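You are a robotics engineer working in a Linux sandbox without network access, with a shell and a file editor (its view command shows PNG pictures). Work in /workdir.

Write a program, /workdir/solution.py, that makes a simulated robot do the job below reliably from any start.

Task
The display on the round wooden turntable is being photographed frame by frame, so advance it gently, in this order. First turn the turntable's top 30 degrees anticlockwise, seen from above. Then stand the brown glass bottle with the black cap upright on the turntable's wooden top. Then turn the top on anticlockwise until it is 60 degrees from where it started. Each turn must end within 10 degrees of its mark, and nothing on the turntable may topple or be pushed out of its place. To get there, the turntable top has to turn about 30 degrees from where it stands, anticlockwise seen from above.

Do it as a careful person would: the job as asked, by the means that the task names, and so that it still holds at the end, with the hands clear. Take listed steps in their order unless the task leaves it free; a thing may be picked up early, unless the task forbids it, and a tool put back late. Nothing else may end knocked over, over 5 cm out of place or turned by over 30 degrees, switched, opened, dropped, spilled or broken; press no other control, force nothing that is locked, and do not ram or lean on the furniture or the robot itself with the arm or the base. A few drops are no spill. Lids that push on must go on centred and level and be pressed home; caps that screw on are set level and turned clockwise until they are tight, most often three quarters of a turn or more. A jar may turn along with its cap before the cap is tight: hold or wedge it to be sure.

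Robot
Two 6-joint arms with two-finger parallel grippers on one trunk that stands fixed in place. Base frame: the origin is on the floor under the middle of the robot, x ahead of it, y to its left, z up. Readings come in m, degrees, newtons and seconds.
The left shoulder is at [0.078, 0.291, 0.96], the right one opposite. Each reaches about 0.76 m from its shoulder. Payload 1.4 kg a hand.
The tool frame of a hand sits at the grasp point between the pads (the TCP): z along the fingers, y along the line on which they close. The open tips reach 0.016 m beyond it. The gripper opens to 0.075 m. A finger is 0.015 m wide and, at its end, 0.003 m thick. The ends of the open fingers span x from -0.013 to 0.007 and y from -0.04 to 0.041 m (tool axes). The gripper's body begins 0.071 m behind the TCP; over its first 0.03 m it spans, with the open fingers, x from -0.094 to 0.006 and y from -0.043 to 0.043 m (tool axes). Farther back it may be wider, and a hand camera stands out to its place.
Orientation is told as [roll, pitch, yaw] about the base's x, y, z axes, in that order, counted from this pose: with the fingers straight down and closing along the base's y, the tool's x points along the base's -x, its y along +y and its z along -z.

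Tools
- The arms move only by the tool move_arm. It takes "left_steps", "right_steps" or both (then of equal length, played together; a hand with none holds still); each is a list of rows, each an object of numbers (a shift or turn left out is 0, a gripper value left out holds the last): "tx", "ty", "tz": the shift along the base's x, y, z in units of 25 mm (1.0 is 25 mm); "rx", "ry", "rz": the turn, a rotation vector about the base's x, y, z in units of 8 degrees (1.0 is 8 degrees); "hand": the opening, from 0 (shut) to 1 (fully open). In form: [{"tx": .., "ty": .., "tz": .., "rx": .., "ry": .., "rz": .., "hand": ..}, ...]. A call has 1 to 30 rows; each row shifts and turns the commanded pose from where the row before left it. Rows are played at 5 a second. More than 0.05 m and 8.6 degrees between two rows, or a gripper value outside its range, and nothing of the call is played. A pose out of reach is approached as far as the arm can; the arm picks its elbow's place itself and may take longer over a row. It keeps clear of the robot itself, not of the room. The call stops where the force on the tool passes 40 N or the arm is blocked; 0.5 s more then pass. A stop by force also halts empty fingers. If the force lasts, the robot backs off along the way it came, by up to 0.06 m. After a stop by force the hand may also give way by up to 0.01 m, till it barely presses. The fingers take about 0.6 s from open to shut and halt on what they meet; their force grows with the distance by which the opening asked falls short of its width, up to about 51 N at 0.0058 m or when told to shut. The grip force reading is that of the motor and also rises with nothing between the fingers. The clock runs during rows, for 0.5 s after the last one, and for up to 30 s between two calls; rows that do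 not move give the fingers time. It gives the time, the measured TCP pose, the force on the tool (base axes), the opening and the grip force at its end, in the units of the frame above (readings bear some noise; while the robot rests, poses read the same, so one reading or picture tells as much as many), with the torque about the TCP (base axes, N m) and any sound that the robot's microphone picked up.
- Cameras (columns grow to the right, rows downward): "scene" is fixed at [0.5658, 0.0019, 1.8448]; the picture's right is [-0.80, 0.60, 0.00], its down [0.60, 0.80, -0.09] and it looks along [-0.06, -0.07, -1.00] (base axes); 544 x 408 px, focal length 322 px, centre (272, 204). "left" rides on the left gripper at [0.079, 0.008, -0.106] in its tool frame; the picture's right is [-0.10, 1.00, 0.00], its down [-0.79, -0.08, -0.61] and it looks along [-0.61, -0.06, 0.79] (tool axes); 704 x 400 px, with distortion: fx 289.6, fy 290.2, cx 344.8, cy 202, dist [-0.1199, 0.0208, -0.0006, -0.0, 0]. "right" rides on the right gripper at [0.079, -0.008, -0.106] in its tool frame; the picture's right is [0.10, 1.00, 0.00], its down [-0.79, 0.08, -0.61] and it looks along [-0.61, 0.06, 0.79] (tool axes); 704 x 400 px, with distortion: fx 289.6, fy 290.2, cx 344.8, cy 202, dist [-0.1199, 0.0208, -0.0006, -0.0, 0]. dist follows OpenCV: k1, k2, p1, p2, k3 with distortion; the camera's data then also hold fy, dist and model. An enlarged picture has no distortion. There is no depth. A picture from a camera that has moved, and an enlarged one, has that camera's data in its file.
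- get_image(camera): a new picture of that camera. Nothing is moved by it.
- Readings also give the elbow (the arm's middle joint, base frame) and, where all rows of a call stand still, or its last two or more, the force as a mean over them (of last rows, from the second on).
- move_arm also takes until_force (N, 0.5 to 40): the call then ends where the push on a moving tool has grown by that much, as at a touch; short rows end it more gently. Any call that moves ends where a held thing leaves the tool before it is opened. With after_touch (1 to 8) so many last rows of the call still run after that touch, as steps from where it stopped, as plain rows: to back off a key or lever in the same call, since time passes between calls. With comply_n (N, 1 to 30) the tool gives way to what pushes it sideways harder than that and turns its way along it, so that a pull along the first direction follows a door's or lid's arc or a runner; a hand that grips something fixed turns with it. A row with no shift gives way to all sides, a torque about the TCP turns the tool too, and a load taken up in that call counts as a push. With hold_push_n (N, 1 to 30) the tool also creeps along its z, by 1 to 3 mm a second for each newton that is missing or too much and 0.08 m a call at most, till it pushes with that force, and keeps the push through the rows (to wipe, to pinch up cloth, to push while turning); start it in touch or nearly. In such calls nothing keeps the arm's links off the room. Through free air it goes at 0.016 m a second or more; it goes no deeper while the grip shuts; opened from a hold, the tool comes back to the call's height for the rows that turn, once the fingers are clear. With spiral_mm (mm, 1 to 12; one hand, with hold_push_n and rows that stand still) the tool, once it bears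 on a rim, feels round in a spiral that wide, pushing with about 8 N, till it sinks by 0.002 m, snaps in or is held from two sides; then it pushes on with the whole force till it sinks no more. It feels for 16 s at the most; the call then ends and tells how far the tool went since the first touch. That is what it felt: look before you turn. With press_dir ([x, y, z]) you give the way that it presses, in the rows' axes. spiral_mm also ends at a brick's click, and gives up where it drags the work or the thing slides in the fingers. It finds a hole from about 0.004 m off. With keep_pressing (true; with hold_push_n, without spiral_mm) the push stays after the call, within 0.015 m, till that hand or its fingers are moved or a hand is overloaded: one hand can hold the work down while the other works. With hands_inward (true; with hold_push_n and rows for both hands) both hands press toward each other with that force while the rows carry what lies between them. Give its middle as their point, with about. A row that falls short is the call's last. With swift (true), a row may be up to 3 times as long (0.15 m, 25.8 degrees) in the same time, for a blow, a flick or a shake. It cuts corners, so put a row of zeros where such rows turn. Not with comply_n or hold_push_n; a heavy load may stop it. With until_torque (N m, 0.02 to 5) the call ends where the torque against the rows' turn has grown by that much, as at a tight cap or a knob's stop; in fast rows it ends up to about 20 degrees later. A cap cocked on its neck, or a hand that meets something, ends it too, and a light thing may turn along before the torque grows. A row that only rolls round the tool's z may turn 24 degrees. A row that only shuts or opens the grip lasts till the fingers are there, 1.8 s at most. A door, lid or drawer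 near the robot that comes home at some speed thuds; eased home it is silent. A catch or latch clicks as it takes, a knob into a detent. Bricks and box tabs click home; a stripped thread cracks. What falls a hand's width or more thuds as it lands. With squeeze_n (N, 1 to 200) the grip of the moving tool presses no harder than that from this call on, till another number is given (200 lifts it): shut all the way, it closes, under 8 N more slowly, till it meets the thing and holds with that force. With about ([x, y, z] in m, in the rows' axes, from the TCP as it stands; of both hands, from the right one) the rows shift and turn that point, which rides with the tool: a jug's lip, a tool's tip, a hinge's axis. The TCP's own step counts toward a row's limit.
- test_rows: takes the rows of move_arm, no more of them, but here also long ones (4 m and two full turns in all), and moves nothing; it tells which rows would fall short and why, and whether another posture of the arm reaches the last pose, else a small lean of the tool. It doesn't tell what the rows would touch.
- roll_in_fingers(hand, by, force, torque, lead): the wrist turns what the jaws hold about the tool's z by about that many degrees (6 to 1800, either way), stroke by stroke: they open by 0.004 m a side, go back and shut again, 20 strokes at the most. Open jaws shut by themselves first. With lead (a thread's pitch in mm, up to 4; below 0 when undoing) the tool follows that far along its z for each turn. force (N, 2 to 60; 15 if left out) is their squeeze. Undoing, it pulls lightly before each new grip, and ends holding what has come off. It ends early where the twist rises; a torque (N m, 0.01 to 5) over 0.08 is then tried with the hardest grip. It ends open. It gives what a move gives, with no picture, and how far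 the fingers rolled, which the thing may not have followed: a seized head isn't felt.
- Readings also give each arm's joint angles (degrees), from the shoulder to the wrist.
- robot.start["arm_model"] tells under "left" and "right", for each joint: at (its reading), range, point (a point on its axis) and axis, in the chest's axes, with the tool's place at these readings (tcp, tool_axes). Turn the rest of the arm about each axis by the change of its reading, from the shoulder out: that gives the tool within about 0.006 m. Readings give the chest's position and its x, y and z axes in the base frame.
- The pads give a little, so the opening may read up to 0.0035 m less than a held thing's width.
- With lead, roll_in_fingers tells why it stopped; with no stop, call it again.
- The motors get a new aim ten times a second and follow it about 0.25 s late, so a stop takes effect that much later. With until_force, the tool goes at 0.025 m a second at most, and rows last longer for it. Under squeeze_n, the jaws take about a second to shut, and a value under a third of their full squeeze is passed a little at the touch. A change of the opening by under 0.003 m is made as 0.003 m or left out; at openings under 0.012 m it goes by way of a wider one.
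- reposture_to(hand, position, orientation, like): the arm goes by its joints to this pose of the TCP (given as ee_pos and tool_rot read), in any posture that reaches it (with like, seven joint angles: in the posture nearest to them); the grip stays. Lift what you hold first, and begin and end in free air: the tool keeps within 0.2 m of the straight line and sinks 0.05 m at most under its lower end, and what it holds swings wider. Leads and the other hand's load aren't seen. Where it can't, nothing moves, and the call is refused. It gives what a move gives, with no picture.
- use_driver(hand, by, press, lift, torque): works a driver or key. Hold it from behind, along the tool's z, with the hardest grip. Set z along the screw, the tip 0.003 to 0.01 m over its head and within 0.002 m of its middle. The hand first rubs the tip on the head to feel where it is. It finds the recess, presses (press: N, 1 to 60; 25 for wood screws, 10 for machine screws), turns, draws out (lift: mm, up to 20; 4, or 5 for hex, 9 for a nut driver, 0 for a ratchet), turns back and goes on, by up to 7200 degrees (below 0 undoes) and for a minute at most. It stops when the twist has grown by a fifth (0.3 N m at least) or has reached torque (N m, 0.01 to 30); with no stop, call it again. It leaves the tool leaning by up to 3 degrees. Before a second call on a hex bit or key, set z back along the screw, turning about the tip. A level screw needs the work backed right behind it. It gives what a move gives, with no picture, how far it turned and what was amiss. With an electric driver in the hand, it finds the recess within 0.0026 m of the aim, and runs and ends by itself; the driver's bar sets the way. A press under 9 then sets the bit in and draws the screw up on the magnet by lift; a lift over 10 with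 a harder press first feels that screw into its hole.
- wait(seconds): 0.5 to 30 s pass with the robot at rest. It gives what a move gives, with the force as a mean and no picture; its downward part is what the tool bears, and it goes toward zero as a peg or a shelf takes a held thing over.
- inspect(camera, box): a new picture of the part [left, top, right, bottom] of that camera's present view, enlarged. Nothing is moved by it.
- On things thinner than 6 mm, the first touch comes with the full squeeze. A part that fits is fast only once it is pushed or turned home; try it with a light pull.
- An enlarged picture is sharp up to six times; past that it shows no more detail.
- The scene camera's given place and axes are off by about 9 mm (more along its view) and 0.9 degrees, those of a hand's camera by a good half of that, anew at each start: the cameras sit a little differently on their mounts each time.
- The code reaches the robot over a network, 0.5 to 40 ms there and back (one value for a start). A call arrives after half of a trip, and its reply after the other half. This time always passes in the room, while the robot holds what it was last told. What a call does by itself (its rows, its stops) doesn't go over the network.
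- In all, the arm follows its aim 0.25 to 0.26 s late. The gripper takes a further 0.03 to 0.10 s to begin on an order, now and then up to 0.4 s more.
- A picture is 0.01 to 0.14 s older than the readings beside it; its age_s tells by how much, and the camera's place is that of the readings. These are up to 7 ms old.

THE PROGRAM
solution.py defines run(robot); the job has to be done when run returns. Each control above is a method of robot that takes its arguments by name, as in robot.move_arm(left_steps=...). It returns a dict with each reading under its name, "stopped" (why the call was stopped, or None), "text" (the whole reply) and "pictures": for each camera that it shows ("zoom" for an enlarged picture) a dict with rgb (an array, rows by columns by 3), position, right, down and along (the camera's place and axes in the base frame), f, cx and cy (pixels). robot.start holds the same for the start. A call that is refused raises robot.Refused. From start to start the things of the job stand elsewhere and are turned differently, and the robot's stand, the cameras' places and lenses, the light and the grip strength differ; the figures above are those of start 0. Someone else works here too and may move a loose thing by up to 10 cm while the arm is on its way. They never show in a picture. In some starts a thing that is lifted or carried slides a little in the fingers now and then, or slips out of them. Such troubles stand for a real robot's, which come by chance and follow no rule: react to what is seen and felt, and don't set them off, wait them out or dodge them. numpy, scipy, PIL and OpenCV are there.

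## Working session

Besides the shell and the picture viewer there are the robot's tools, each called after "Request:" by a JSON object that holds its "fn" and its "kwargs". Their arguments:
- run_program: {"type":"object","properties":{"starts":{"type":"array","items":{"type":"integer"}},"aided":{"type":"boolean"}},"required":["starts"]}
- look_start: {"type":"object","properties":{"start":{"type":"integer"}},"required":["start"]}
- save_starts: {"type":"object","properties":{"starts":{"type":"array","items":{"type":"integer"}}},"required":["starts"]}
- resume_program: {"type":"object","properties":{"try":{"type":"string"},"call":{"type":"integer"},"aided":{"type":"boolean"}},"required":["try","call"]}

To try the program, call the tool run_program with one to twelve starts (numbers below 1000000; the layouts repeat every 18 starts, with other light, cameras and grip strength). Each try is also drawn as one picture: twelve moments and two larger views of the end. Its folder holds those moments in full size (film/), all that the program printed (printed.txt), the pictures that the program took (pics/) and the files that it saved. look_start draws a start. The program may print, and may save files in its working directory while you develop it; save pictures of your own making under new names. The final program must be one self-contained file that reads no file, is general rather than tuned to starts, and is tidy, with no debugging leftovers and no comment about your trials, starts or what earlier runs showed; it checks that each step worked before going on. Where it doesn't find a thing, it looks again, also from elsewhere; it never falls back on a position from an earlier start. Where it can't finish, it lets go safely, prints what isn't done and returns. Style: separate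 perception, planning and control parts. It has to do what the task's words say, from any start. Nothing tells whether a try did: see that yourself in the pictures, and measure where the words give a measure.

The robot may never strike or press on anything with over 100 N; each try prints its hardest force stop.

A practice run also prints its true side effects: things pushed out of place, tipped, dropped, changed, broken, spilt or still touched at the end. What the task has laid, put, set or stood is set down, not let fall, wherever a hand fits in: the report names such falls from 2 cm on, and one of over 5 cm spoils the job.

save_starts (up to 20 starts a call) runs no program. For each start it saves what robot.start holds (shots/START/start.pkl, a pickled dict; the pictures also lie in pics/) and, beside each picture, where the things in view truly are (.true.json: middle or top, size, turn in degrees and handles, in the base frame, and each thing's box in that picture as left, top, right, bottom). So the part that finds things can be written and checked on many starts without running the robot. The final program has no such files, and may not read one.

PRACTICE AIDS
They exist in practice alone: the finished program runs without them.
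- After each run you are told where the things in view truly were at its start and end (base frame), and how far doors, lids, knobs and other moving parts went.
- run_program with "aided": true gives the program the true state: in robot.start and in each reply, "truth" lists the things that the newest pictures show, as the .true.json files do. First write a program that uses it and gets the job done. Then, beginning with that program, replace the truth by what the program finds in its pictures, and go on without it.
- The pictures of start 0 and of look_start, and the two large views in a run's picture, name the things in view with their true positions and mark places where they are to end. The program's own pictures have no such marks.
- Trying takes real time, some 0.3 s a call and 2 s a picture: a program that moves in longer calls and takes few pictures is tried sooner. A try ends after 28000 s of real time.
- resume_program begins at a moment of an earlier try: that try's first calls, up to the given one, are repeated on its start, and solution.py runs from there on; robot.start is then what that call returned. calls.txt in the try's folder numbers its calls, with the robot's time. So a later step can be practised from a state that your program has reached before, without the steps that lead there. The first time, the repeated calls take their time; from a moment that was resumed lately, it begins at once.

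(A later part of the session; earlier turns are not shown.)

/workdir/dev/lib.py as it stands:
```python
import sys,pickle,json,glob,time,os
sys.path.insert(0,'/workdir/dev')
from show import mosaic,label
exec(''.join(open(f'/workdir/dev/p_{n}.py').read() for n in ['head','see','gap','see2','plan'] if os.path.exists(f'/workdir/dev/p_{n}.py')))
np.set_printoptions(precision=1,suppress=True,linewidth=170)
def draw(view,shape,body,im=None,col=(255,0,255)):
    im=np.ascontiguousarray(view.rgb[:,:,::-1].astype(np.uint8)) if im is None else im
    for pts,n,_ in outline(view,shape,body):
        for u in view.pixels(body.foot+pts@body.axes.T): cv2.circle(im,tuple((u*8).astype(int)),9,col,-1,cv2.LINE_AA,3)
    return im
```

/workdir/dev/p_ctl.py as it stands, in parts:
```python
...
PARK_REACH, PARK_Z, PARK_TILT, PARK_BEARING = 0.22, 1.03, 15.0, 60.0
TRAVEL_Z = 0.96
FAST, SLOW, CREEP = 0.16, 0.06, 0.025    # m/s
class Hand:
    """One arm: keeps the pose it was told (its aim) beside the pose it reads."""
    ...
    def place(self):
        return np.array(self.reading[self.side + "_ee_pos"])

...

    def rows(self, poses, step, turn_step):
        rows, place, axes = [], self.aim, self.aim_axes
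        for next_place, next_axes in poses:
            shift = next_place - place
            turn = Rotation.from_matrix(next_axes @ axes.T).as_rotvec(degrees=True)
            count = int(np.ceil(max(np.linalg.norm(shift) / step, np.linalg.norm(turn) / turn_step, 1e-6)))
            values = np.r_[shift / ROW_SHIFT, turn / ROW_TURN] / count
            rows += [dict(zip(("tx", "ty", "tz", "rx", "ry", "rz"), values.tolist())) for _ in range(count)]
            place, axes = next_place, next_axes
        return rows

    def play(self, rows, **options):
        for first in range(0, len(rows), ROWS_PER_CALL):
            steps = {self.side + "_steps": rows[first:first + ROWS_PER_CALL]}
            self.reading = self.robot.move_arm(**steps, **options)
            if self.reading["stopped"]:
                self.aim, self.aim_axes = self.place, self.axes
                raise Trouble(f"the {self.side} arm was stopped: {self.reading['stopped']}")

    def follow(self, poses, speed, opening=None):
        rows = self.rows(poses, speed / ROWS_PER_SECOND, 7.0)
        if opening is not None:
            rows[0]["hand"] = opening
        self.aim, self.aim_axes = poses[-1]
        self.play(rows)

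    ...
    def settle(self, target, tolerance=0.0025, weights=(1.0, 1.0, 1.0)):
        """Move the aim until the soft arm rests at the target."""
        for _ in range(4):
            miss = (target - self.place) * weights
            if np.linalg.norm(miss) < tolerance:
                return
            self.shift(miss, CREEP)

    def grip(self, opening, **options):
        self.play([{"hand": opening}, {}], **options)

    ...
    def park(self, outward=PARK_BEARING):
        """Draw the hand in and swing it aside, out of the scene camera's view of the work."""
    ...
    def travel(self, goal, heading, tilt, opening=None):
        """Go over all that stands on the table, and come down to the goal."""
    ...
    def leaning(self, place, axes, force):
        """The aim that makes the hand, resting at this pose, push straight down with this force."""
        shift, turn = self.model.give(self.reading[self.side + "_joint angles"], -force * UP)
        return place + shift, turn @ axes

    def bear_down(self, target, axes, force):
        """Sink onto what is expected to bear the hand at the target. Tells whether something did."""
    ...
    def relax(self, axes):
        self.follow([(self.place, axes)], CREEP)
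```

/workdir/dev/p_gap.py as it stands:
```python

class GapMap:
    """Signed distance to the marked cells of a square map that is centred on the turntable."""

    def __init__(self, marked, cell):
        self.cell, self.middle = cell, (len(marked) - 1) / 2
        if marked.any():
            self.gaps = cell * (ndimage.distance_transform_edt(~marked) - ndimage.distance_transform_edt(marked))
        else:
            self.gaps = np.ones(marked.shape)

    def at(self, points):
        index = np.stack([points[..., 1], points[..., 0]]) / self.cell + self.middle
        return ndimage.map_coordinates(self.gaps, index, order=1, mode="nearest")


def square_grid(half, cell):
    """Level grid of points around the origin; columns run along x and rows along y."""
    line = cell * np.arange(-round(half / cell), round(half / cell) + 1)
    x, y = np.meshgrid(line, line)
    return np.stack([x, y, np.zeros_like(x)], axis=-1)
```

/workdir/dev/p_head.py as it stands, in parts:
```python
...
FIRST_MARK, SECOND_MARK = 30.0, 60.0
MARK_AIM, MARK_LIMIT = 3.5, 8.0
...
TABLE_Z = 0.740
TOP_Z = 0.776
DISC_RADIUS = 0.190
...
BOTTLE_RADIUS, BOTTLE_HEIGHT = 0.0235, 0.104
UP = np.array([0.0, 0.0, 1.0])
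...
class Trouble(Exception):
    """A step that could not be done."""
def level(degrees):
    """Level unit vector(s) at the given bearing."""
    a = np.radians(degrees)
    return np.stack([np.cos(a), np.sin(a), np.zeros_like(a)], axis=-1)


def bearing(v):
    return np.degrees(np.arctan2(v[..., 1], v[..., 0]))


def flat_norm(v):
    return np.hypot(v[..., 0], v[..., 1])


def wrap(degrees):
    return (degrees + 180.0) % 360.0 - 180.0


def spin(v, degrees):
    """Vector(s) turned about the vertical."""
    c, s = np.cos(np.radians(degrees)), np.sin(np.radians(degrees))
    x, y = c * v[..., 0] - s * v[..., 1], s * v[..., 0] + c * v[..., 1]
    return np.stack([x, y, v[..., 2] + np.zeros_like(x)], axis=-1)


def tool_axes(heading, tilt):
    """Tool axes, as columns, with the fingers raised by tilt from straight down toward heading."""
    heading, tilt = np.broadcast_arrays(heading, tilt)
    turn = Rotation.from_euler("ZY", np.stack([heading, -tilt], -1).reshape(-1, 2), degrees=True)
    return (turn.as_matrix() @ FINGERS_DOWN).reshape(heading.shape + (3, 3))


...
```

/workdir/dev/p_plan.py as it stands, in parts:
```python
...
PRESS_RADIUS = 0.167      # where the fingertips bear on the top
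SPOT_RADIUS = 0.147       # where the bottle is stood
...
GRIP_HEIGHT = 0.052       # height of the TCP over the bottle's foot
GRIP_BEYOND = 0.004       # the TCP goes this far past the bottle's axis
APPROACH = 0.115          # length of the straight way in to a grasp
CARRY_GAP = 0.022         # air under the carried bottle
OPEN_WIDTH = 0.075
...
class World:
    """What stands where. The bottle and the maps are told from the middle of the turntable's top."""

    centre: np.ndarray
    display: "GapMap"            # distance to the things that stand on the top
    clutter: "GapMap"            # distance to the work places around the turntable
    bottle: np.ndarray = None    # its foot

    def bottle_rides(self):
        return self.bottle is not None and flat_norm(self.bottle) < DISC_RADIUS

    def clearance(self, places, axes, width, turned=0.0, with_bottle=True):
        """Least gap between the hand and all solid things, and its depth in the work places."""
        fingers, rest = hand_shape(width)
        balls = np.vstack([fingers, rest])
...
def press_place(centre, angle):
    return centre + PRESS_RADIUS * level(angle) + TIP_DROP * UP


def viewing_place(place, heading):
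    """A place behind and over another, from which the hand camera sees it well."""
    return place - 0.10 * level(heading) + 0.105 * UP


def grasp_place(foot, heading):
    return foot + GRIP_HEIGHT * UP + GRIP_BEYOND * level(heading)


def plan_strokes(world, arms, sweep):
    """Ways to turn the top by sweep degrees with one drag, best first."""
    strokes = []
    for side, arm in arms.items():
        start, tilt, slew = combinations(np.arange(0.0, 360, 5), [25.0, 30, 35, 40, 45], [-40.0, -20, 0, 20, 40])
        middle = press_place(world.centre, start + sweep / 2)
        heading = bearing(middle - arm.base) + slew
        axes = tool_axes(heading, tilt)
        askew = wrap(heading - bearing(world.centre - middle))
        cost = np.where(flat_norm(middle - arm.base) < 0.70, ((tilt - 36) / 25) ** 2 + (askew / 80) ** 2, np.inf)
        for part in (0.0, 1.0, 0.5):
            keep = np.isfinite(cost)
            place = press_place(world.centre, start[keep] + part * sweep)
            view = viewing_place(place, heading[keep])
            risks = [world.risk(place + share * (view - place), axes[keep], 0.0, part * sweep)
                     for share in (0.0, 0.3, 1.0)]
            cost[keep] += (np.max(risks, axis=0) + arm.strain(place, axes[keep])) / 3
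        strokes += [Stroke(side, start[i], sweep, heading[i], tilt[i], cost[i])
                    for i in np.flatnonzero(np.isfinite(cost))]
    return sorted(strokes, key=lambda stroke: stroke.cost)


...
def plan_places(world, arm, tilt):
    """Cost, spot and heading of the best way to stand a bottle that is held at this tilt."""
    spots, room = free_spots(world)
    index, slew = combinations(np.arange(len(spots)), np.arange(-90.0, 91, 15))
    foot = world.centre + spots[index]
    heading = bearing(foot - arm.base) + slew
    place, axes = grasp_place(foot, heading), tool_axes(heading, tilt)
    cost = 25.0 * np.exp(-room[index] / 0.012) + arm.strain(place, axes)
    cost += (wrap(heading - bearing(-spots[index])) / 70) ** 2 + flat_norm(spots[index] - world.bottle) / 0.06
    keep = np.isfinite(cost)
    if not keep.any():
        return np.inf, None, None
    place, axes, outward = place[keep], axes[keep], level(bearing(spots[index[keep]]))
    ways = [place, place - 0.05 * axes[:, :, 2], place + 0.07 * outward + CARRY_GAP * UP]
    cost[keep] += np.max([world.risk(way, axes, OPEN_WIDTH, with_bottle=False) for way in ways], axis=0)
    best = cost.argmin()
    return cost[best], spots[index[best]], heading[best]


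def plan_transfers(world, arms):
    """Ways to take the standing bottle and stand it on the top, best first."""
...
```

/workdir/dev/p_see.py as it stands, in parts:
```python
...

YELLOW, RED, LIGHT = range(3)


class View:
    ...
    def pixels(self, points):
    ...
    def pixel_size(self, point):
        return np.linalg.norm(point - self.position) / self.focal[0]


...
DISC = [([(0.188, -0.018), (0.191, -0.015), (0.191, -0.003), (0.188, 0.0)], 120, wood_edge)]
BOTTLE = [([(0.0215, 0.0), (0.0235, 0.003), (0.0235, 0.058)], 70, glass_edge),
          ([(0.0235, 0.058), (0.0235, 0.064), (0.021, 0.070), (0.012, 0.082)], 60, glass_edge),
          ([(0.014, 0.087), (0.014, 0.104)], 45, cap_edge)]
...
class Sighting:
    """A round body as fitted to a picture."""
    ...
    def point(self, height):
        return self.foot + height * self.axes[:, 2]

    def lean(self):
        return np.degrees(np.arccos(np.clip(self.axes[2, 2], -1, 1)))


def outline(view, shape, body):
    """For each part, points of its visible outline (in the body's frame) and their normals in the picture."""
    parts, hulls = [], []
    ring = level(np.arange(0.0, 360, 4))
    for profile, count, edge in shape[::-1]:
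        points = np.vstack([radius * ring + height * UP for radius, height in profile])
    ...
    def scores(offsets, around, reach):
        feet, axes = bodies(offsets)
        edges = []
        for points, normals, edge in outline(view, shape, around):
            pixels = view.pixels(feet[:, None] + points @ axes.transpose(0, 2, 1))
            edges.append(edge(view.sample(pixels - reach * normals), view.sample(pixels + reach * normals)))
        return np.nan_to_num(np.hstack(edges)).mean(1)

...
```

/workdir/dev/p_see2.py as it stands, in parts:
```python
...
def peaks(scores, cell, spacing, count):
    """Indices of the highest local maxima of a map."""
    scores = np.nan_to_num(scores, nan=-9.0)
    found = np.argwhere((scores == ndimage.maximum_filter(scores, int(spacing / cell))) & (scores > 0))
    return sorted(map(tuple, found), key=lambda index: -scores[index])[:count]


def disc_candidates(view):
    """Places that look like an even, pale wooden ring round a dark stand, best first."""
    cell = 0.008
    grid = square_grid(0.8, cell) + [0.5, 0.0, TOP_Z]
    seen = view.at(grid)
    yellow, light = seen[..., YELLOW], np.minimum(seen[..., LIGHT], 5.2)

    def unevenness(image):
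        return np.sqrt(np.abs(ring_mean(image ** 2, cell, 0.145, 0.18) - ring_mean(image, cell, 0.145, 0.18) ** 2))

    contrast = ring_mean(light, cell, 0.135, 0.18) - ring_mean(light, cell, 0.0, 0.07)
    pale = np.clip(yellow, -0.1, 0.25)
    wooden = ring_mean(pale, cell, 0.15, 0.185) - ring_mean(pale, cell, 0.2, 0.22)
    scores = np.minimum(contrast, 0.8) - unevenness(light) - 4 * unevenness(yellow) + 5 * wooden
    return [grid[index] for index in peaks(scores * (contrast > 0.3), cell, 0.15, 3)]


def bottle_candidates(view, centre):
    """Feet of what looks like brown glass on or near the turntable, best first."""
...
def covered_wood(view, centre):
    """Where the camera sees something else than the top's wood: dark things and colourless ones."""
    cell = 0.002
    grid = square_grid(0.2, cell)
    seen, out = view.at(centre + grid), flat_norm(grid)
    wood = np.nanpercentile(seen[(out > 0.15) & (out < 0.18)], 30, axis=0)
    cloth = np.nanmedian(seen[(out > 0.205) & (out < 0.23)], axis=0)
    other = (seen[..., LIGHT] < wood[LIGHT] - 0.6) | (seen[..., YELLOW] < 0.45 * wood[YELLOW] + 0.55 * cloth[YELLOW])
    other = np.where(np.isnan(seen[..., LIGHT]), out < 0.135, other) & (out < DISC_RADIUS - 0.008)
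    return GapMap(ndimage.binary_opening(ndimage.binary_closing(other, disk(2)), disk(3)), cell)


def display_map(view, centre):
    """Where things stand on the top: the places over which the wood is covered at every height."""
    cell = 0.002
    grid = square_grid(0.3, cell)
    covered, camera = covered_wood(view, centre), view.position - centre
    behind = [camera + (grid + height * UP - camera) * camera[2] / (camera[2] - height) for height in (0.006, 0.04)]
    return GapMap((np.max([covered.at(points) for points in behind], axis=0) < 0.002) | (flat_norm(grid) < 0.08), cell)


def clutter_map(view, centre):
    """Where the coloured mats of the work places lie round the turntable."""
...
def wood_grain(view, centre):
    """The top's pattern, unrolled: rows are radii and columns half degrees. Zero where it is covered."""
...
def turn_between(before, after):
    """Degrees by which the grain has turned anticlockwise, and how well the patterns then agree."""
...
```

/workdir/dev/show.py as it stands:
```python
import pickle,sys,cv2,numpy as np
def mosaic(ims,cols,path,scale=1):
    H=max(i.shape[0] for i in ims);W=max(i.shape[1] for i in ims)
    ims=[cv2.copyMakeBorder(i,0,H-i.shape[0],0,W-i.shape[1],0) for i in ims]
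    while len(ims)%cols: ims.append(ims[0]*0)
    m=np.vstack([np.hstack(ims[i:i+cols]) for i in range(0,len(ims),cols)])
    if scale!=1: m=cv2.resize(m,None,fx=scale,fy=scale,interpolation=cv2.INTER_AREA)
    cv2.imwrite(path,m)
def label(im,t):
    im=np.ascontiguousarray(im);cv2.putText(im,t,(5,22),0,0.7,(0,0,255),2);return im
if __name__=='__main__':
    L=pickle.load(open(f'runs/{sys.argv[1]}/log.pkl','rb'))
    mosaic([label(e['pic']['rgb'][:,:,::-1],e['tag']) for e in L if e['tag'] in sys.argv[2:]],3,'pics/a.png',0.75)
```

View /workdir/pics/a.png

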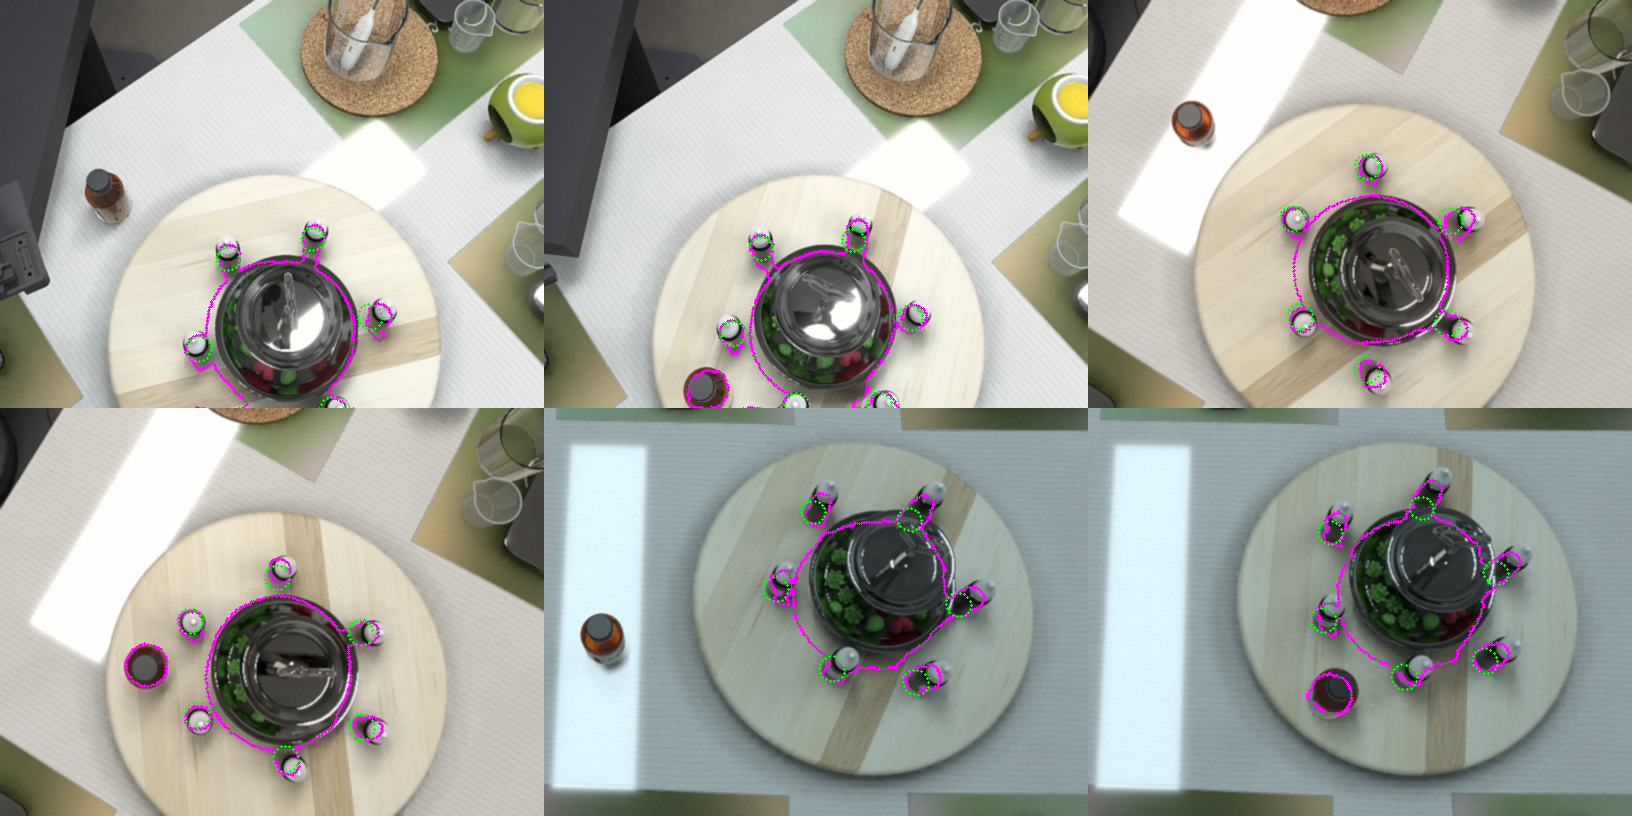

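```bash
cd /workdir && python3 - <<'E'
s=open('dev/p_see.py').read()
s=s.replace('''    def lean(self):
        return np.degrees(np.arccos(np.clip(self.axes[2, 2], -1, 1)))
''','''    def lean(self):
        return np.degrees(np.arccos(np.clip(self.axes[2, 2], -1, 1)))

    def seen_from(self, place, axes):
        return Sighting((self.foot - place) @ axes, axes.T @ self.axes, self.score)

    def carried_by(self, place, axes):
        return Sighting(place + axes @ self.foot, axes @ self.axes, self.score)
''')
s=s.replace("YELLOW, RED, LIGHT = range(3)\n","YELLOW, RED, LIGHT = range(3)\nDISC_SEEN, BOTTLE_SEEN, GRAIN_SEEN = 0.35, 0.33, 0.35    # least scores that count as a find\n")
open('dev/p_see.py','w').write(s)
s=open('dev/p_see2.py').read()
s=s.replace("(0.006, 0.04)","(0.006, 0.06)").replace("grid = square_grid(0.2, cell)","grid = square_grid(0.23, cell)")
s=s.replace('''    """Places that look like an even, pale wooden ring round a dark stand, best first."""''','''    """Places that look like an even, pale wooden ring round a dark stand, each with its score."""''')
s=s.replace("    return [grid[index] for index in peaks(scores * (contrast > 0.3), cell, 0.15, 3)]","    return [Sighting(grid[index], score=scores[index]) for index in peaks(scores * (contrast > 0.3) - 0.3, cell, 0.15, 3)]")
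s+='''

def best_of(sightings, least):
    return max((body for body in sightings if body.score > least), key=lambda body: body.score, default=None)


class Overhead:
    """The fixed camera. It tells places from the middle of the top, which cancels its mounting error."""

    def __init__(self, robot):
        self.robot = robot
        self.whole = self.disc = self.first_grain = None

    def close_up(self, point, half):
        size = self.whole.size
        span = min(half / self.whole.pixel_size(point), size[1] / 2) * size / size[1]
        middle = np.clip(self.whole.pixels(point), span, size - span)
        box = np.r_[middle - span, middle + span].round().astype(int).tolist()
        return View(self.robot.inspect(camera="scene", box=box)["pictures"]["zoom"])

    def fit_disc(self, guess):
        view = self.close_up(guess.foot, 0.24)
        return fit_outline(view, DISC, guess, (0.015, 0.015, 0.015), searches=2), view

    def find_disc(self):
        """The top and a close-up of it, or None."""
        if self.disc is not None:
            disc, view = self.fit_disc(self.disc)
            return (disc, view) if disc.score > DISC_SEEN else None
        fits = [(guess.score, *self.fit_disc(guess)) for guess in disc_candidates(self.whole)]
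        likeness, disc, view = max(fits, key=lambda fit: fit[0] + fit[1].score, default=(0.0, None, None))
        return (disc, view) if disc and likeness + disc.score > 1.15 else None

    def find_bottle(self):
        rough = [fit_outline(self.whole, BOTTLE, Sighting(foot), (0.012, 0.012, 0.0))
                 for foot in bottle_candidates(self.whole, self.disc.foot)]
        for guess in sorted(rough, key=lambda body: -body.score)[:2]:
            bottle = fit_outline(self.close_up(guess.point(0.05), 0.1), BOTTLE, guess, (0.006, 0.006, 0.0))
            if bottle.score > 0.5:
                return bottle.foot - self.disc.foot
        return None

    def survey(self):
        """The world as it stands now, or None where the top or its turn can't be made out."""
        self.whole = View(self.robot.get_image(camera="scene")["pictures"]["scene"])
        found = self.find_disc()
        if found is None:
            return None
        self.disc, view = found
        foot = self.disc.foot
        grain = wood_grain(view, foot)
        if self.first_grain is None:
            self.first_grain = grain
        turned, agreement = turn_between(self.first_grain, grain)
        if agreement < GRAIN_SEEN:
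            return None
        return World(np.r_[foot[:2], TOP_Z], turned, display_map(view, foot), clutter_map(self.whole, foot),
                     self.find_bottle())


def disc_from_hand(view, tcp, centre):
    """The top's middle, and the turn about the TCP that levels what this hand's camera sees; or None.

    The camera tells the distance well and the bearing no better than the fixed camera, so these are averaged.
    """
    disc = fit_outline(view, DISC, Sighting(centre), (0.018, 0.018, 0.010), (4.0, 4.0, 0.0), tcp, searches=4)
    if disc.score < DISC_SEEN:
        return None
    levelling = Rotation.align_vectors([UP], [disc.axes[:, 2]])[0].as_matrix()
    seen = levelling @ (disc.foot - tcp)
    return tcp + spin(seen, 0.5 * wrap(bearing(centre - tcp) - bearing(seen))), levelling


def bottle_from_hand(view, guess, doubt, lean=3.0):
    """The bottle near the guess, which may be off by doubt (m) and lean (degrees); or None."""
    shift = (doubt, doubt, min(doubt, 0.012))
    return best_of([fit_outline(view, BOTTLE, guess, shift, (lean, lean, 0.0), guess.point(0.05), searches=3)],
                   BOTTLE_SEEN)
'''
open('dev/p_see2.py','w').write(s)

s=open('dev/p_plan.py').read()
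s=s.replace('''    centre: np.ndarray
    display: "GapMap"            # distance to the things that stand on the top
    clutter: "GapMap"            # distance to the work places around the turntable''','''    centre: np.ndarray
    turned: float                # degrees since the start
    display: GapMap              # distance to the things that stand on the top
    clutter: GapMap              # distance to the work places around the turntable''')
s=s.replace("[25.0, 30, 35, 40, 45]","[20.0, 25, 30, 35]").replace("((tilt - 36) / 25) ** 2","((tilt - 32) / 25) ** 2")
s=s.replace("GRIP_BEYOND = 0.004       # the TCP goes this far past the bottle's axis\n","PAD_MIDDLE = np.array([-0.003, 0.0, -0.008])    # tool frame: the bottle's axis is to pass through here\n")
s=s.replace('''def grasp_place(foot, heading):
    return foot + GRIP_HEIGHT * UP + GRIP_BEYOND * level(heading)''','''def grasp_place(foot, axes):
    return foot + GRIP_HEIGHT * UP - (axes @ PAD_MIDDLE) * [1, 1, 0]''')
s=s.replace("    place, axes = grasp_place(foot, heading), tool_axes(heading, tilt)\n    cost = 25","    axes = tool_axes(heading, tilt)\n    place = grasp_place(foot, axes)\n    cost = 25")
s=s.replace("            place, axes = grasp_place(foot, heading), tool_axes(heading, tilt)\n","            axes = tool_axes(heading, tilt)\n            place = grasp_place(foot, axes)\n")
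open('dev/p_plan.py','w').write(s)

s=open('dev/p_ctl.py').read()
s=s.replace('''    def rows(self, poses''','''    def holds_bottle(self):
        return abs(self.width - 2 * BOTTLE_RADIUS) < 0.008

    def look(self):
        self.reading = {**self.reading, **self.robot.get_image(camera=self.side)}
        return View(self.reading["pictures"][self.side])

    def rows(self, poses''')
open('dev/p_ctl.py','w').write(s)
E
cat > dev/p_job.py <<'E'


class Job:
    """The steps of the job. Each one is checked from above, and tried again where it hasn't worked."""

    def __init__(self, robot):
        self.hands = {side: Hand(robot, side) for side in ("left", "right")}
        self.arms = {side: hand.model for side, hand in self.hands.items()}
        self.overhead = Overhead(robot)
        self.world = None

    def survey(self):
        """Take stock with the hands out of the way; where something is missing, with them elsewhere."""
        world = None
        for outward in (PARK_BEARING, 85.0, 25.0):
            for hand in self.hands.values():
                hand.park(outward)
            world = self.overhead.survey() or world
            if world and world.bottle is not None:
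                break
        if world is None:
            raise Trouble("the turntable's top can't be made out")
        self.world = world

    def attempt(self, step, plans):
        """Carry out the best of the plans, clear away whatever came of it, and take stock."""
        if not plans:
            raise Trouble("there is no free way within reach")
        hand = self.hands[plans[0].side]
        try:
            step(hand, plans[0])
        except Trouble as trouble:
            print("Starting this step again:", trouble)
            self.let_go(hand)
        self.survey()

    def let_go(self, hand):
        """Set down what the hand holds, and draw back."""
        if hand.holds_bottle():
            over_top = flat_norm(hand.place - self.world.centre) < DISC_RADIUS
            axes = hand.axes
            hand.bear_down(np.r_[hand.place[:2], (TOP_Z if over_top else TABLE_Z) + GRIP_HEIGHT], axes, SET_FORCE)
            hand.relax(axes)
            hand.open()
        hand.back_off()

    def locate_disc(self, hand):
        found = disc_from_hand(hand.look(), hand.place, self.world.centre)
        if found is None:
            hand.shift(0.03 * UP, SLOW)
            found = disc_from_hand(hand.look(), hand.place, self.world.centre)
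        if found is None:
            raise Trouble("the hand's camera doesn't find the top")
        return found

    def turn_to(self, mark):
        for _ in range(5):
            if abs(mark - self.world.turned) <= MARK_AIM:
                break
            self.attempt(self.drag, plan_strokes(self.world, self.arms, mark - self.world.turned))
        if abs(mark - self.world.turned) > MARK_LIMIT:
            raise Trouble(f"the top stands at {self.world.turned:.0f} degrees")

    def drag(self, hand, stroke):
        """Bear on the top's free edge with the shut fingertips and lead it round."""
        axes = tool_axes(stroke.heading, stroke.tilt)
        middle = press_place(self.world.centre, stroke.start + stroke.sweep / 2)
        hand.travel(viewing_place(middle, stroke.heading), stroke.heading, stroke.tilt, opening=0.0)
        centre, _ = self.locate_disc(hand)
        first = press_place(centre, stroke.start)
        hand.follow([(viewing_place(first, stroke.heading), axes), (first + 0.03 * UP, axes)], SLOW)
        hand.settle(first, weights=(1, 1, 0))
        if not hand.bear_down(first, axes, DRAG_FORCE):
            raise Trouble("the fingertips didn't meet the top")
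        start = bearing(hand.place - centre)
        shares = 0.5 - 0.5 * np.cos(np.linspace(0, np.pi, 21)[1:])
        hand.follow([(hand.aim + PRESS_RADIUS * (level(start + share * stroke.sweep) - level(start)), hand.aim_axes)
                     for share in shares], FAST)
        for _ in range(2):
            short = stroke.sweep - wrap(bearing(hand.place - centre) - start)
            if abs(short) > 1.0:
                hand.shift(np.radians(short) * PRESS_RADIUS * level(start + stroke.sweep + 90), CREEP)
        hand.relax(axes)
        hand.follow([hand.leaning(hand.place, axes, -4.0)], CREEP)
        hand.follow([(viewing_place(press_place(centre, stroke.start + stroke.sweep), stroke.heading), axes)], SLOW)

    def stand_bottle(self):
        for _ in range(6):
            if self.world.bottle is None:
                raise Trouble("the bottle can't be found standing")
            if self.world.bottle_rides():
                return
            self.attempt(self.transfer, plan_transfers(self.world, self.arms))
        if not self.world.bottle_rides():
            raise Trouble("the bottle wouldn't be carried over")

    def transfer(self, hand, plan):
        first_hold = self.take_bottle(hand, plan)
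        self.carry_bottle(hand, plan)
        self.set_bottle(hand, plan, first_hold)

    def take_bottle(self, hand, plan):
        """Close in on the bottle by the hand's camera and grip it. Gives its pose in the tool frame."""
        axes = tool_axes(plan.grasp_heading, plan.tilt)
        bottle = Sighting(self.world.centre + self.world.bottle)
        hand.travel(grasp_place(bottle.foot, axes) - APPROACH * axes[:, 2], plan.grasp_heading, plan.tilt, opening=1.0)
        for doubt, back in ((0.02, 0.06), (0.008, 0.0), (0.006, 0.0)):
            bottle = bottle_from_hand(hand.look(), bottle, doubt)
            if bottle is None:
                raise Trouble("the bottle isn't where it was")
            target = grasp_place(bottle.point(GRIP_HEIGHT) - GRIP_HEIGHT * UP, axes) - back * axes[:, 2]
            hand.shift(target - hand.place, SLOW)
            hand.settle(target)
        hand.grip(0.0)
        return self.held_bottle(hand, bottle.seen_from(hand.place, hand.axes))

    def held_bottle(self, hand, last_hold):
        """The bottle's present pose in the tool frame."""
        view = hand.look()
        guess = last_hold.carried_by(hand.place, hand.axes)
        bottle = hand.holds_bottle() and bottle_from_hand(view, guess, 0.008, lean=5.0)
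        if not bottle:
            raise Trouble("the bottle isn't in the fingers")
        return bottle.seen_from(hand.place, hand.axes)

    def carry_bottle(self, hand, plan):
        """Lift the bottle just over the top's height and bring it round to the rim beside its spot."""
        lifted = hand.place + (TOP_Z - TABLE_Z + CARRY_GAP + 0.012) * UP
        out = lifted - self.world.centre
        first = np.array([bearing(out), flat_norm(out), plan.grasp_heading])
        change = np.array([wrap(bearing(plan.spot) - first[0]), SPOT_RADIUS + 0.06 - first[1],
                           wrap(plan.place_heading - plan.grasp_heading)])
        way = [(self.world.centre + reach * level(angle) + out[2] * UP, tool_axes(heading, plan.tilt))
               for angle, reach, heading in first + np.linspace(0, 1, 7)[:, None] * change]
        hand.follow(way, SLOW)

    def set_bottle(self, hand, plan, first_hold):
        """Lower the bottle onto its spot until the top bears it, and leave it there."""
        centre, levelling = self.locate_disc(hand)
        hold = self.held_bottle(hand, first_hold)
        axes = tool_axes(plan.place_heading, plan.tilt)
        target = centre + plan.spot - levelling @ hand.axes @ hold.foot
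        hand.shift((target - hand.place) * [1, 1, 0], SLOW)
        hand.settle(target, weights=(1, 1, 0))
        hold = self.held_bottle(hand, hold)
        if not hand.bear_down(target, axes, SET_FORCE):
            raise Trouble("the bottle didn't meet the top")
        hold = self.held_bottle(hand, hold)
        hand.relax(axes)
        hand.open()
        hand.back_off()


def run(robot):
    job = Job(robot)
    steps = [(f"turning the top to {FIRST_MARK:.0f} degrees", lambda: job.turn_to(FIRST_MARK)),
             ("standing the bottle on the top", job.stand_bottle),
             (f"turning the top to {SECOND_MARK:.0f} degrees", lambda: job.turn_to(SECOND_MARK))]
    try:
        job.survey()
        while steps:
            steps[0][1]()
            steps.pop(0)
        print(f"Done: the top stands at {job.world.turned:.1f} degrees with the bottle on it.")
    except (Trouble, robot.Refused) as trouble:
        print(f"Not done: {'; '.join(name for name, _ in steps)} ({trouble}).")
E
cat >> dev/p_ctl.py <<'E'

    def open(self):
        self.play([{"hand": opening} for opening in np.linspace(max(0.62, self.width / OPEN_WIDTH), 1.0, 5).tolist()])

    def back_off(self):
        if self.place[2] < TRAVEL_Z - 0.06:
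            self.follow([(self.place - 0.07 * self.axes[:, 2] + 0.025 * UP, self.aim_axes)], SLOW)
E
sed -i 's|^FAST, SLOW, CREEP = .*|&\nDRAG_FORCE, SET_FORCE = 7.0, 3.0         # N|' dev/p_ctl.py
cat > dev/p_dbg.py <<'E'


import pickle, sys
_run, _fit, _View = run, fit_outline, View
LOG, STATE = [], {}
def _mm(v): return str(np.round(np.array(v) * 1000).astype(int).tolist()).replace(' ', '')
class View(_View):
    def __init__(self, picture):
        super().__init__(picture)
        self.entry = dict(pic=picture, state=dict(STATE), fits=[], where=[f.f_code.co_name for f in (sys._getframe(i) for i in (1, 2, 3))])
        LOG.append(self.entry)
def fit_outline(view, shape, guess, *a, **k):
    b = _fit(view, shape, guess, *a, **k)
    view.entry['fits'].append(dict(disc=shape is DISC, guess=(guess.foot, guess.axes), args=a, kw=k, foot=b.foot, axes=b.axes, score=b.score))
    return b
class Spy:
    def __init__(self, robot): self.robot = robot; self.start = robot.start; self.Refused = robot.Refused; self.note(robot.start); self.n = 0
    def note(self, r):
        for t in r.get('truth') or []:
            if t['name'] in ('turntable top', 'lemon fragrance bottle'): STATE[t['name'].split()[-1]] = t
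        for k, v in r.items():
            if k.split('_')[-1] in ('pos', 'rot', 'width') or k == 't': STATE[k] = v
    def __getattr__(self, name):
        def call(**kw):
            r = getattr(self.robot, name)(**kw); self.note(r); self.n += 1; STATE['call'] = self.n
            for line in r['text'].split('\n'):
                if 'sound' in line.lower() or 'heard' in line.lower(): print('  call', self.n, line[:100])
            return r
        return call
def _wrap(cls, name, say):
    f = getattr(cls, name)
    def g(self, *a, **k):
        r = f(self, *a, **k); print('  c%d' % STATE.get('call', 0), name, say(self, r, *a)); return r
    setattr(cls, name, g)
def _true_bottle():
    b = STATE.get('bottle'); return b and (_mm(np.array(b['centre']) - STATE['top']['centre']), b['tilt'])
_wrap(Job, 'survey', lambda s, r: (s.world.turned.item(), STATE.get('top', {}).get('now'), None if s.world.bottle is None else _mm(s.world.bottle), _true_bottle()))
_wrap(Hand, 'bear_down', lambda s, r, t, *a: (r, _mm(s.place - t)))
_att = Job.attempt
def _attempt(self, step, plans):
    if plans: print('  ', {k: (round(float(v), 1) if isinstance(v, float) else round(float(bearing(v))) if k == 'spot' else v) for k, v in vars(plans[0]).items()}.values())
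    _att(self, step, plans)
Job.attempt = _attempt
def run(robot):
    try: _run(Spy(robot))
    finally: pickle.dump(LOG, open('log.pkl', 'wb'))
E
cat > dev/build.sh <<'E'
#!/bin/sh
cd /workdir/dev
cat p_head.py p_see.py p_gap.py p_see2.py p_plan.py p_ctl.py p_job.py > ../solution.py
[ "$1" = dbg ] && cat p_dbg.py >> ../solution.py
python3 -m py_compile ../solution.py; wc -l ../solution.py
E
chmod +x dev/build.sh; dev/build.sh dbg
```

```text
1036 ../solution.py
```

Request:
{"fn": "run_program", "kwargs": {"starts": [0,3], "aided": true}}

```text
start 0: the program ran to its end; ended at 108 s after 77 calls; force stops 0; side effects: none; picture: runs/011_start0/film.png
truly, at the start (base frame, m): turntable top middle [0.712, -0.069, 0.767], turned to 155.0 degrees (shut 0.0, open 360.0); lemon fragrance bottle middle [0.469, 0.062, 0.79], turned 158.0 degrees; fragrance bottle cap middle [0.469, 0.062, 0.836], turned 158.0 degrees; number four scale power button middle [0.389, -0.438, 0.761], slid to -0.0 (shut 0.0, open 0.001); probe cover middle [0.459, 0.349, 0.942], turned 170.0 degrees; number four scale tare button middle [0.389, -0.373, 0.761], slid to -0.0 (shut 0.0, open 0.001); glass measuring jug middle [0.468, 0.263, 0.811], turned -14.0 degrees; number two thermometer middle [0.478, 0.287, 0.852], turned 170.0 degrees; number four thermometer middle [0.495, -0.614, 0.851], turned -38.0 degrees; number four scale middle [0.457, -0.405, 0.75], turned -90.0 degrees; glass measuring jug middle [0.46, -0.611, 0.811], turned 54.0 degrees; laminated work mat middle [0.475, -0.493, 0.74], turned -91.0 degrees; checked cloth middle [0.219, -0.565, 0.682], its own corners [[0.302, -0.698, 0.587], [0.294, -0.422, 0.589], [0.199, -0.444, 0.552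], [0.214, -0.696, 0.557]], 24% lying open; number two cork trivet middle [0.496, 0.271, 0.745], turned -80.0 degrees; number four cork trivet middle [0.478, -0.585, 0.745], turned 20.0 degrees; number two scale power button middle [0.378, 0.419, 0.761], slid to -0.0 (shut 0.0, open 0.001)
truly, at the end (base frame, m): turntable top middle [0.712, -0.069, 0.767], turned to 184.0 degrees (shut 0.0, open 360.0); lemon fragrance bottle middle [0.56, -0.064, 0.826], turned 142.0 degrees; probe cover middle [0.459, 0.349, 0.942], turned 170.0 degrees; number four scale tare button middle [0.389, -0.373, 0.761], slid to -0.0 (shut 0.0, open 0.001); number two scale power button middle [0.378, 0.419, 0.761], slid to -0.0 (shut 0.0, open 0.001); number four scale power button middle [0.389, -0.438, 0.761], slid to -0.0 (shut 0.0, open 0.001); number two scale tare button middle [0.38, 0.484, 0.761], slid to -0.0 (shut 0.0, open 0.001); number four scale middle [0.457, -0.405, 0.75], turned -90.0 degrees; number two scale middle [0.447, 0.449, 0.75], turned -92.0 degrees; glass measuring jug middle [0.468, 0.263, 0.811], turned -14.0 degrees; number two thermometer middle [0.478, 0.287, 0.852], turned 170.0 degrees; number four thermometer middle [0.495, -0.614, 0.851], turned -38.0 degrees; glass measuring jug middle [0.46, -0.611, 0.811], turned 54.0 degrees; laminated work mat middle [0.475, -0.493, 0.74], turned -91.0 degrees; candle wick middle [0.465, -0.602, 0.798], turned 123.0 degrees; laminated work mat middle [0.492, 0.37, 0.74], turned -90.0 degrees
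truly, parts that move: turntable top turns from 0 (shut) to 360 (open) degrees: 155 at the start, 154.9 to 185.4 on the way, 184 at the end; number four scale power button slides from 0 (shut) to 1 (open) mm: -0 at the start, -0 to -0 on the way, -0 at the end; number four scale tare button slides from 0 (shut) to 1 (open) mm: -0 at the start, -0 to -0 on the way, -0 at the end; number two scale power button slides from 0 (shut) to 1 (open) mm: -0 at the start, -0 to -0 on the way, -0 at the end; number two scale tare button slides from 0 (shut) to 1 (open) mm: -0 at the start, -0 to -0 on the way, -0 at the end; spray trigger turns from 0 (shut) to 22 (open) degrees: -0 at the start, -0 to -0 on the way, -0 at the end
  c7 survey (0.0, 155.0, '[-243,132,-36]', ('[-243,131,23]', 0))
   dict_values(['right', 210.0, 30.0, 11.4, 35.0, 0.8])
  c15 bear_down (True, '[5,2,6]')
  c26 survey (28.5, 183.6, '[-243,131,-36]', ('[-243,131,23]', 0))
   dict_values(['right', 45.0, 26.8, 10.1, 177, 6.9])
  c52 bear_down (True, '[2,2,-3]')
Starting this step again: the bottle isn't in the fingers
  c55 bear_down (True, '[-7,-4,-4]')
  c77 survey (29.0, 184.0, None, ('[-152,5,59]', 0))
Not done: standing the bottle on the top; turning the top to 60 degrees (the bottle can't be found standing).

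start 3: the program ran to its end; ended at 132 s after 81 calls; force stops 0; side effects: none; picture: runs/011_start3/film.png
truly, at the start (base frame, m): turntable top middle [0.712, -0.019, 0.767], turned to 155.0 degrees (shut 0.0, open 360.0); lemon fragrance bottle middle [0.481, 0.036, 0.79], turned 35.0 degrees; wooden turntable top [0.712, -0.019, 0.776], turned -25.0 degrees; probe cover middle [0.459, 0.399, 0.942], turned 170.0 degrees; candle wick middle [0.473, 0.31, 0.805], turned 112.0 degrees; fragrance bottle cap middle [0.481, 0.036, 0.836], turned 35.0 degrees; number two thermometer middle [0.478, 0.337, 0.852], turned 170.0 degrees; glass measuring jug middle [0.468, 0.313, 0.811], turned -14.0 degrees; number two cork trivet middle [0.496, 0.321, 0.745], turned -80.0 degrees; number two scale power button middle [0.378, 0.469, 0.761], slid to -0.0 (shut 0.0, open 0.001); dropper cap middle [0.659, 0.084, 0.855], turned -130.0 degrees; dropper cap middle [0.614, -0.01, 0.855], turned -67.0 degrees; laminated work mat middle [0.492, 0.42, 0.74], turned -90.0 degrees; dye bottle middle [0.659, 0.084, 0.82], turned -130.0 degrees; number four scale tare button middle [0.389, -0.323, 0.761], slid to -0.0 (shut 0.0, open 0.001); dye bottle middle [0.614, -0.01, 0.82], turned -67.0 degrees
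truly, at the end (base frame, m): turntable top middle [0.712, -0.019, 0.767], turned to 213.6 degrees (shut 0.0, open 360.0); lemon fragrance bottle middle [0.573, -0.083, 0.826], turned 41.0 degrees; probe cover middle [0.459, 0.399, 0.942], turned 170.0 degrees; number two scale power button middle [0.378, 0.469, 0.761], slid to -0.0 (shut 0.0, open 0.001); number two scale tare button middle [0.38, 0.534, 0.761], slid to -0.0 (shut 0.0, open 0.001); checked cloth middle [0.219, -0.515, 0.682], its own corners [[0.302, -0.648, 0.587], [0.294, -0.372, 0.589], [0.199, -0.394, 0.552], [0.214, -0.646, 0.557]], 24% lying open; number four scale power button middle [0.389, -0.388, 0.761], slid to -0.0 (shut 0.0, open 0.001); number four thermometer middle [0.495, -0.564, 0.851], turned -38.0 degrees; glass measuring jug middle [0.46, -0.561, 0.811], turned 54.0 degrees; candle wick middle [0.465, -0.552, 0.798], turned 123.0 degrees; number two scale middle [0.447, 0.499, 0.75], turned -92.0 degrees; rose candle middle [0.385, 0.705, 0.786], turned -155.0 degrees; number four scale tare button middle [0.389, -0.323, 0.761], slid to -0.0 (shut 0.0, open 0.001); probe cover middle [0.546, -0.603, 0.941], turned -38.0 degrees; glass measuring jug middle [0.468, 0.313, 0.811], turned -14.0 degrees; candle wick middle [0.473, 0.31, 0.805], turned 112.0 degrees
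truly, parts that move: turntable top turns from 0 (shut) to 360 (open) degrees: 155 at the start, 155 to 213.6 on the way, 213.6 at the end; number two scale power button slides from 0 (shut) to 1 (open) mm: -0 at the start, -0 to -0 on the way, -0 at the end; number four scale tare button slides from 0 (shut) to 1 (open) mm: -0 at the start, -0 to -0 on the way, -0 at the end; number four scale power button slides from 0 (shut) to 1 (open) mm: -0 at the start, -0 to -0 on the way, -0 at the end; number two scale tare button slides from 0 (shut) to 1 (open) mm: -0 at the start, -0 to -0 on the way, -0 at the end; spray trigger turns from 0 (shut) to 22 (open) degrees: -0 at the start, -0 to -0 on the way, -0 at the end
  c7 survey (0.0, 155.0, '[-228,55,-36]', ('[-231,55,23]', 0))
   dict_values(['right', 210.0, 30.0, 16.2, 35.0, 0.8])
  c16 bear_down (True, '[3,2,4]')
  c26 survey (28.5, 183.4, '[-227,54,-36]', ('[-231,55,23]', 0))
   dict_values(['right', 38.0, 23.1, -0.6, 177, 4.3])
  c52 bear_down (True, '[1,0,-6]')
  c62 survey (28.0, 183.1, '[-147,14,0]', ('[-152,15,59]', 0))
   dict_values(['right', 225.0, 32.0, 12.5, 35.0, 1.2])
  c70 bear_down (True, '[0,-1,0]')
  c81 survey (58.5, 213.6, '[-135,-66,0]', ('[-139,-64,59]', 0))
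Done: the top stands at 58.5 degrees with the bottle on it.
```

```bash
cd /workdir && cat > dev/v.py <<'E'
from lib import *
# usage: v.py RUN [indices...] ; without indices lists entries
L=pickle.load(open(glob.glob(f'runs/*{sys.argv[1]}/log.pkl')[-1],'rb'))
if len(sys.argv)==2:
    print('; '.join(f"{i} c{e['state'].get('call')} {e['where'][1]} {[round(f['score'],2) for f in e['fits']]}".replace(', ',',') for i,e in enumerate(L)))
else:
    ims=[]
    for i in map(int,sys.argv[2:]):
        e=L[i];v=View(e['pic']);im=np.ascontiguousarray(e['pic']['rgb'][:,:,::-1])
        for f in e['fits']: im=draw(v,DISC if f['disc'] else BOTTLE,Sighting(f['foot'],f['axes']),im)
        ims.append(label(im,f"{i} {[round(f['score'],2) for f in e['fits']]}"))
    mosaic(ims,2 if len(ims)<5 else 3,'pics/a.png',1 if len(ims)<5 else 0.75)
E
python3 dev/v.py 011_start0; python3 dev/v.py 011_start3
```

```text
0 c5 survey [0.83,0.83,0.83,0.22]; 1 c6 close_up [0.68]; 2 c7 close_up [0.52]; 3 c11 look [0.86]; 4 c24 survey [0.83,0.83,0.83,0.23]; 5 c25 close_up [0.67]; 6 c26 close_up [0.52]; 7 c30 look [0.72]; 8 c35 look [0.69]; 9 c41 look [0.48]; 10 c45 look [0.42]; 11 c47 look [0.68]; 12 c48 look [0.37]; 13 c50 look [0.37]; 14 c53 look [0.31]; 15 c62 survey [0.23,0.42,0.34,0.16]; 16 c63 close_up [0.64]; 17 c64 close_up [0.17]; 18 c65 close_up [0.11]; 19 c68 survey [0.22,0.41,0.34,0.36]; 20 c69 close_up [0.63]; 21 c70 close_up [0.17]; 22 c71 close_up [0.11]; 23 c74 survey [0.22,0.39,0.34,0.13]; 24 c75 close_up [0.59]; 25 c76 close_up [0.17]; 26 c77 close_up [0.09]
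0 c5 survey [0.96,0.13,0.28,0.47]; 1 c6 close_up [0.66]; 2 c7 close_up [0.67]; 3 c11 look [0.87]; 4 c24 survey [0.96,0.12,0.28,0.48]; 5 c25 close_up [0.66]; 6 c26 close_up [0.68]; 7 c30 look [0.74]; 8 c36 look [0.59]; 9 c39 look [0.55]; 10 c44 look [0.41]; 11 c46 look [0.59]; 12 c47 look [0.42]; 13 c50 look [0.4]; 14 c53 look [0.41]; 15 c60 survey [0.93,0.12,0.28,0.46]; 16 c61 close_up [0.69]; 17 c62 close_up [0.56]; 18 c66 look [0.88]; 19 c79 survey [0.75,0.12,0.29,0.21]; 20 c80 close_up [0.69]; 21 c81 close_up [0.53]
```

```bash
cd /workdir && python3 dev/v.py 011_start0 2 3 9 10 11 14 15 16 17
```

```text
(no output)
```

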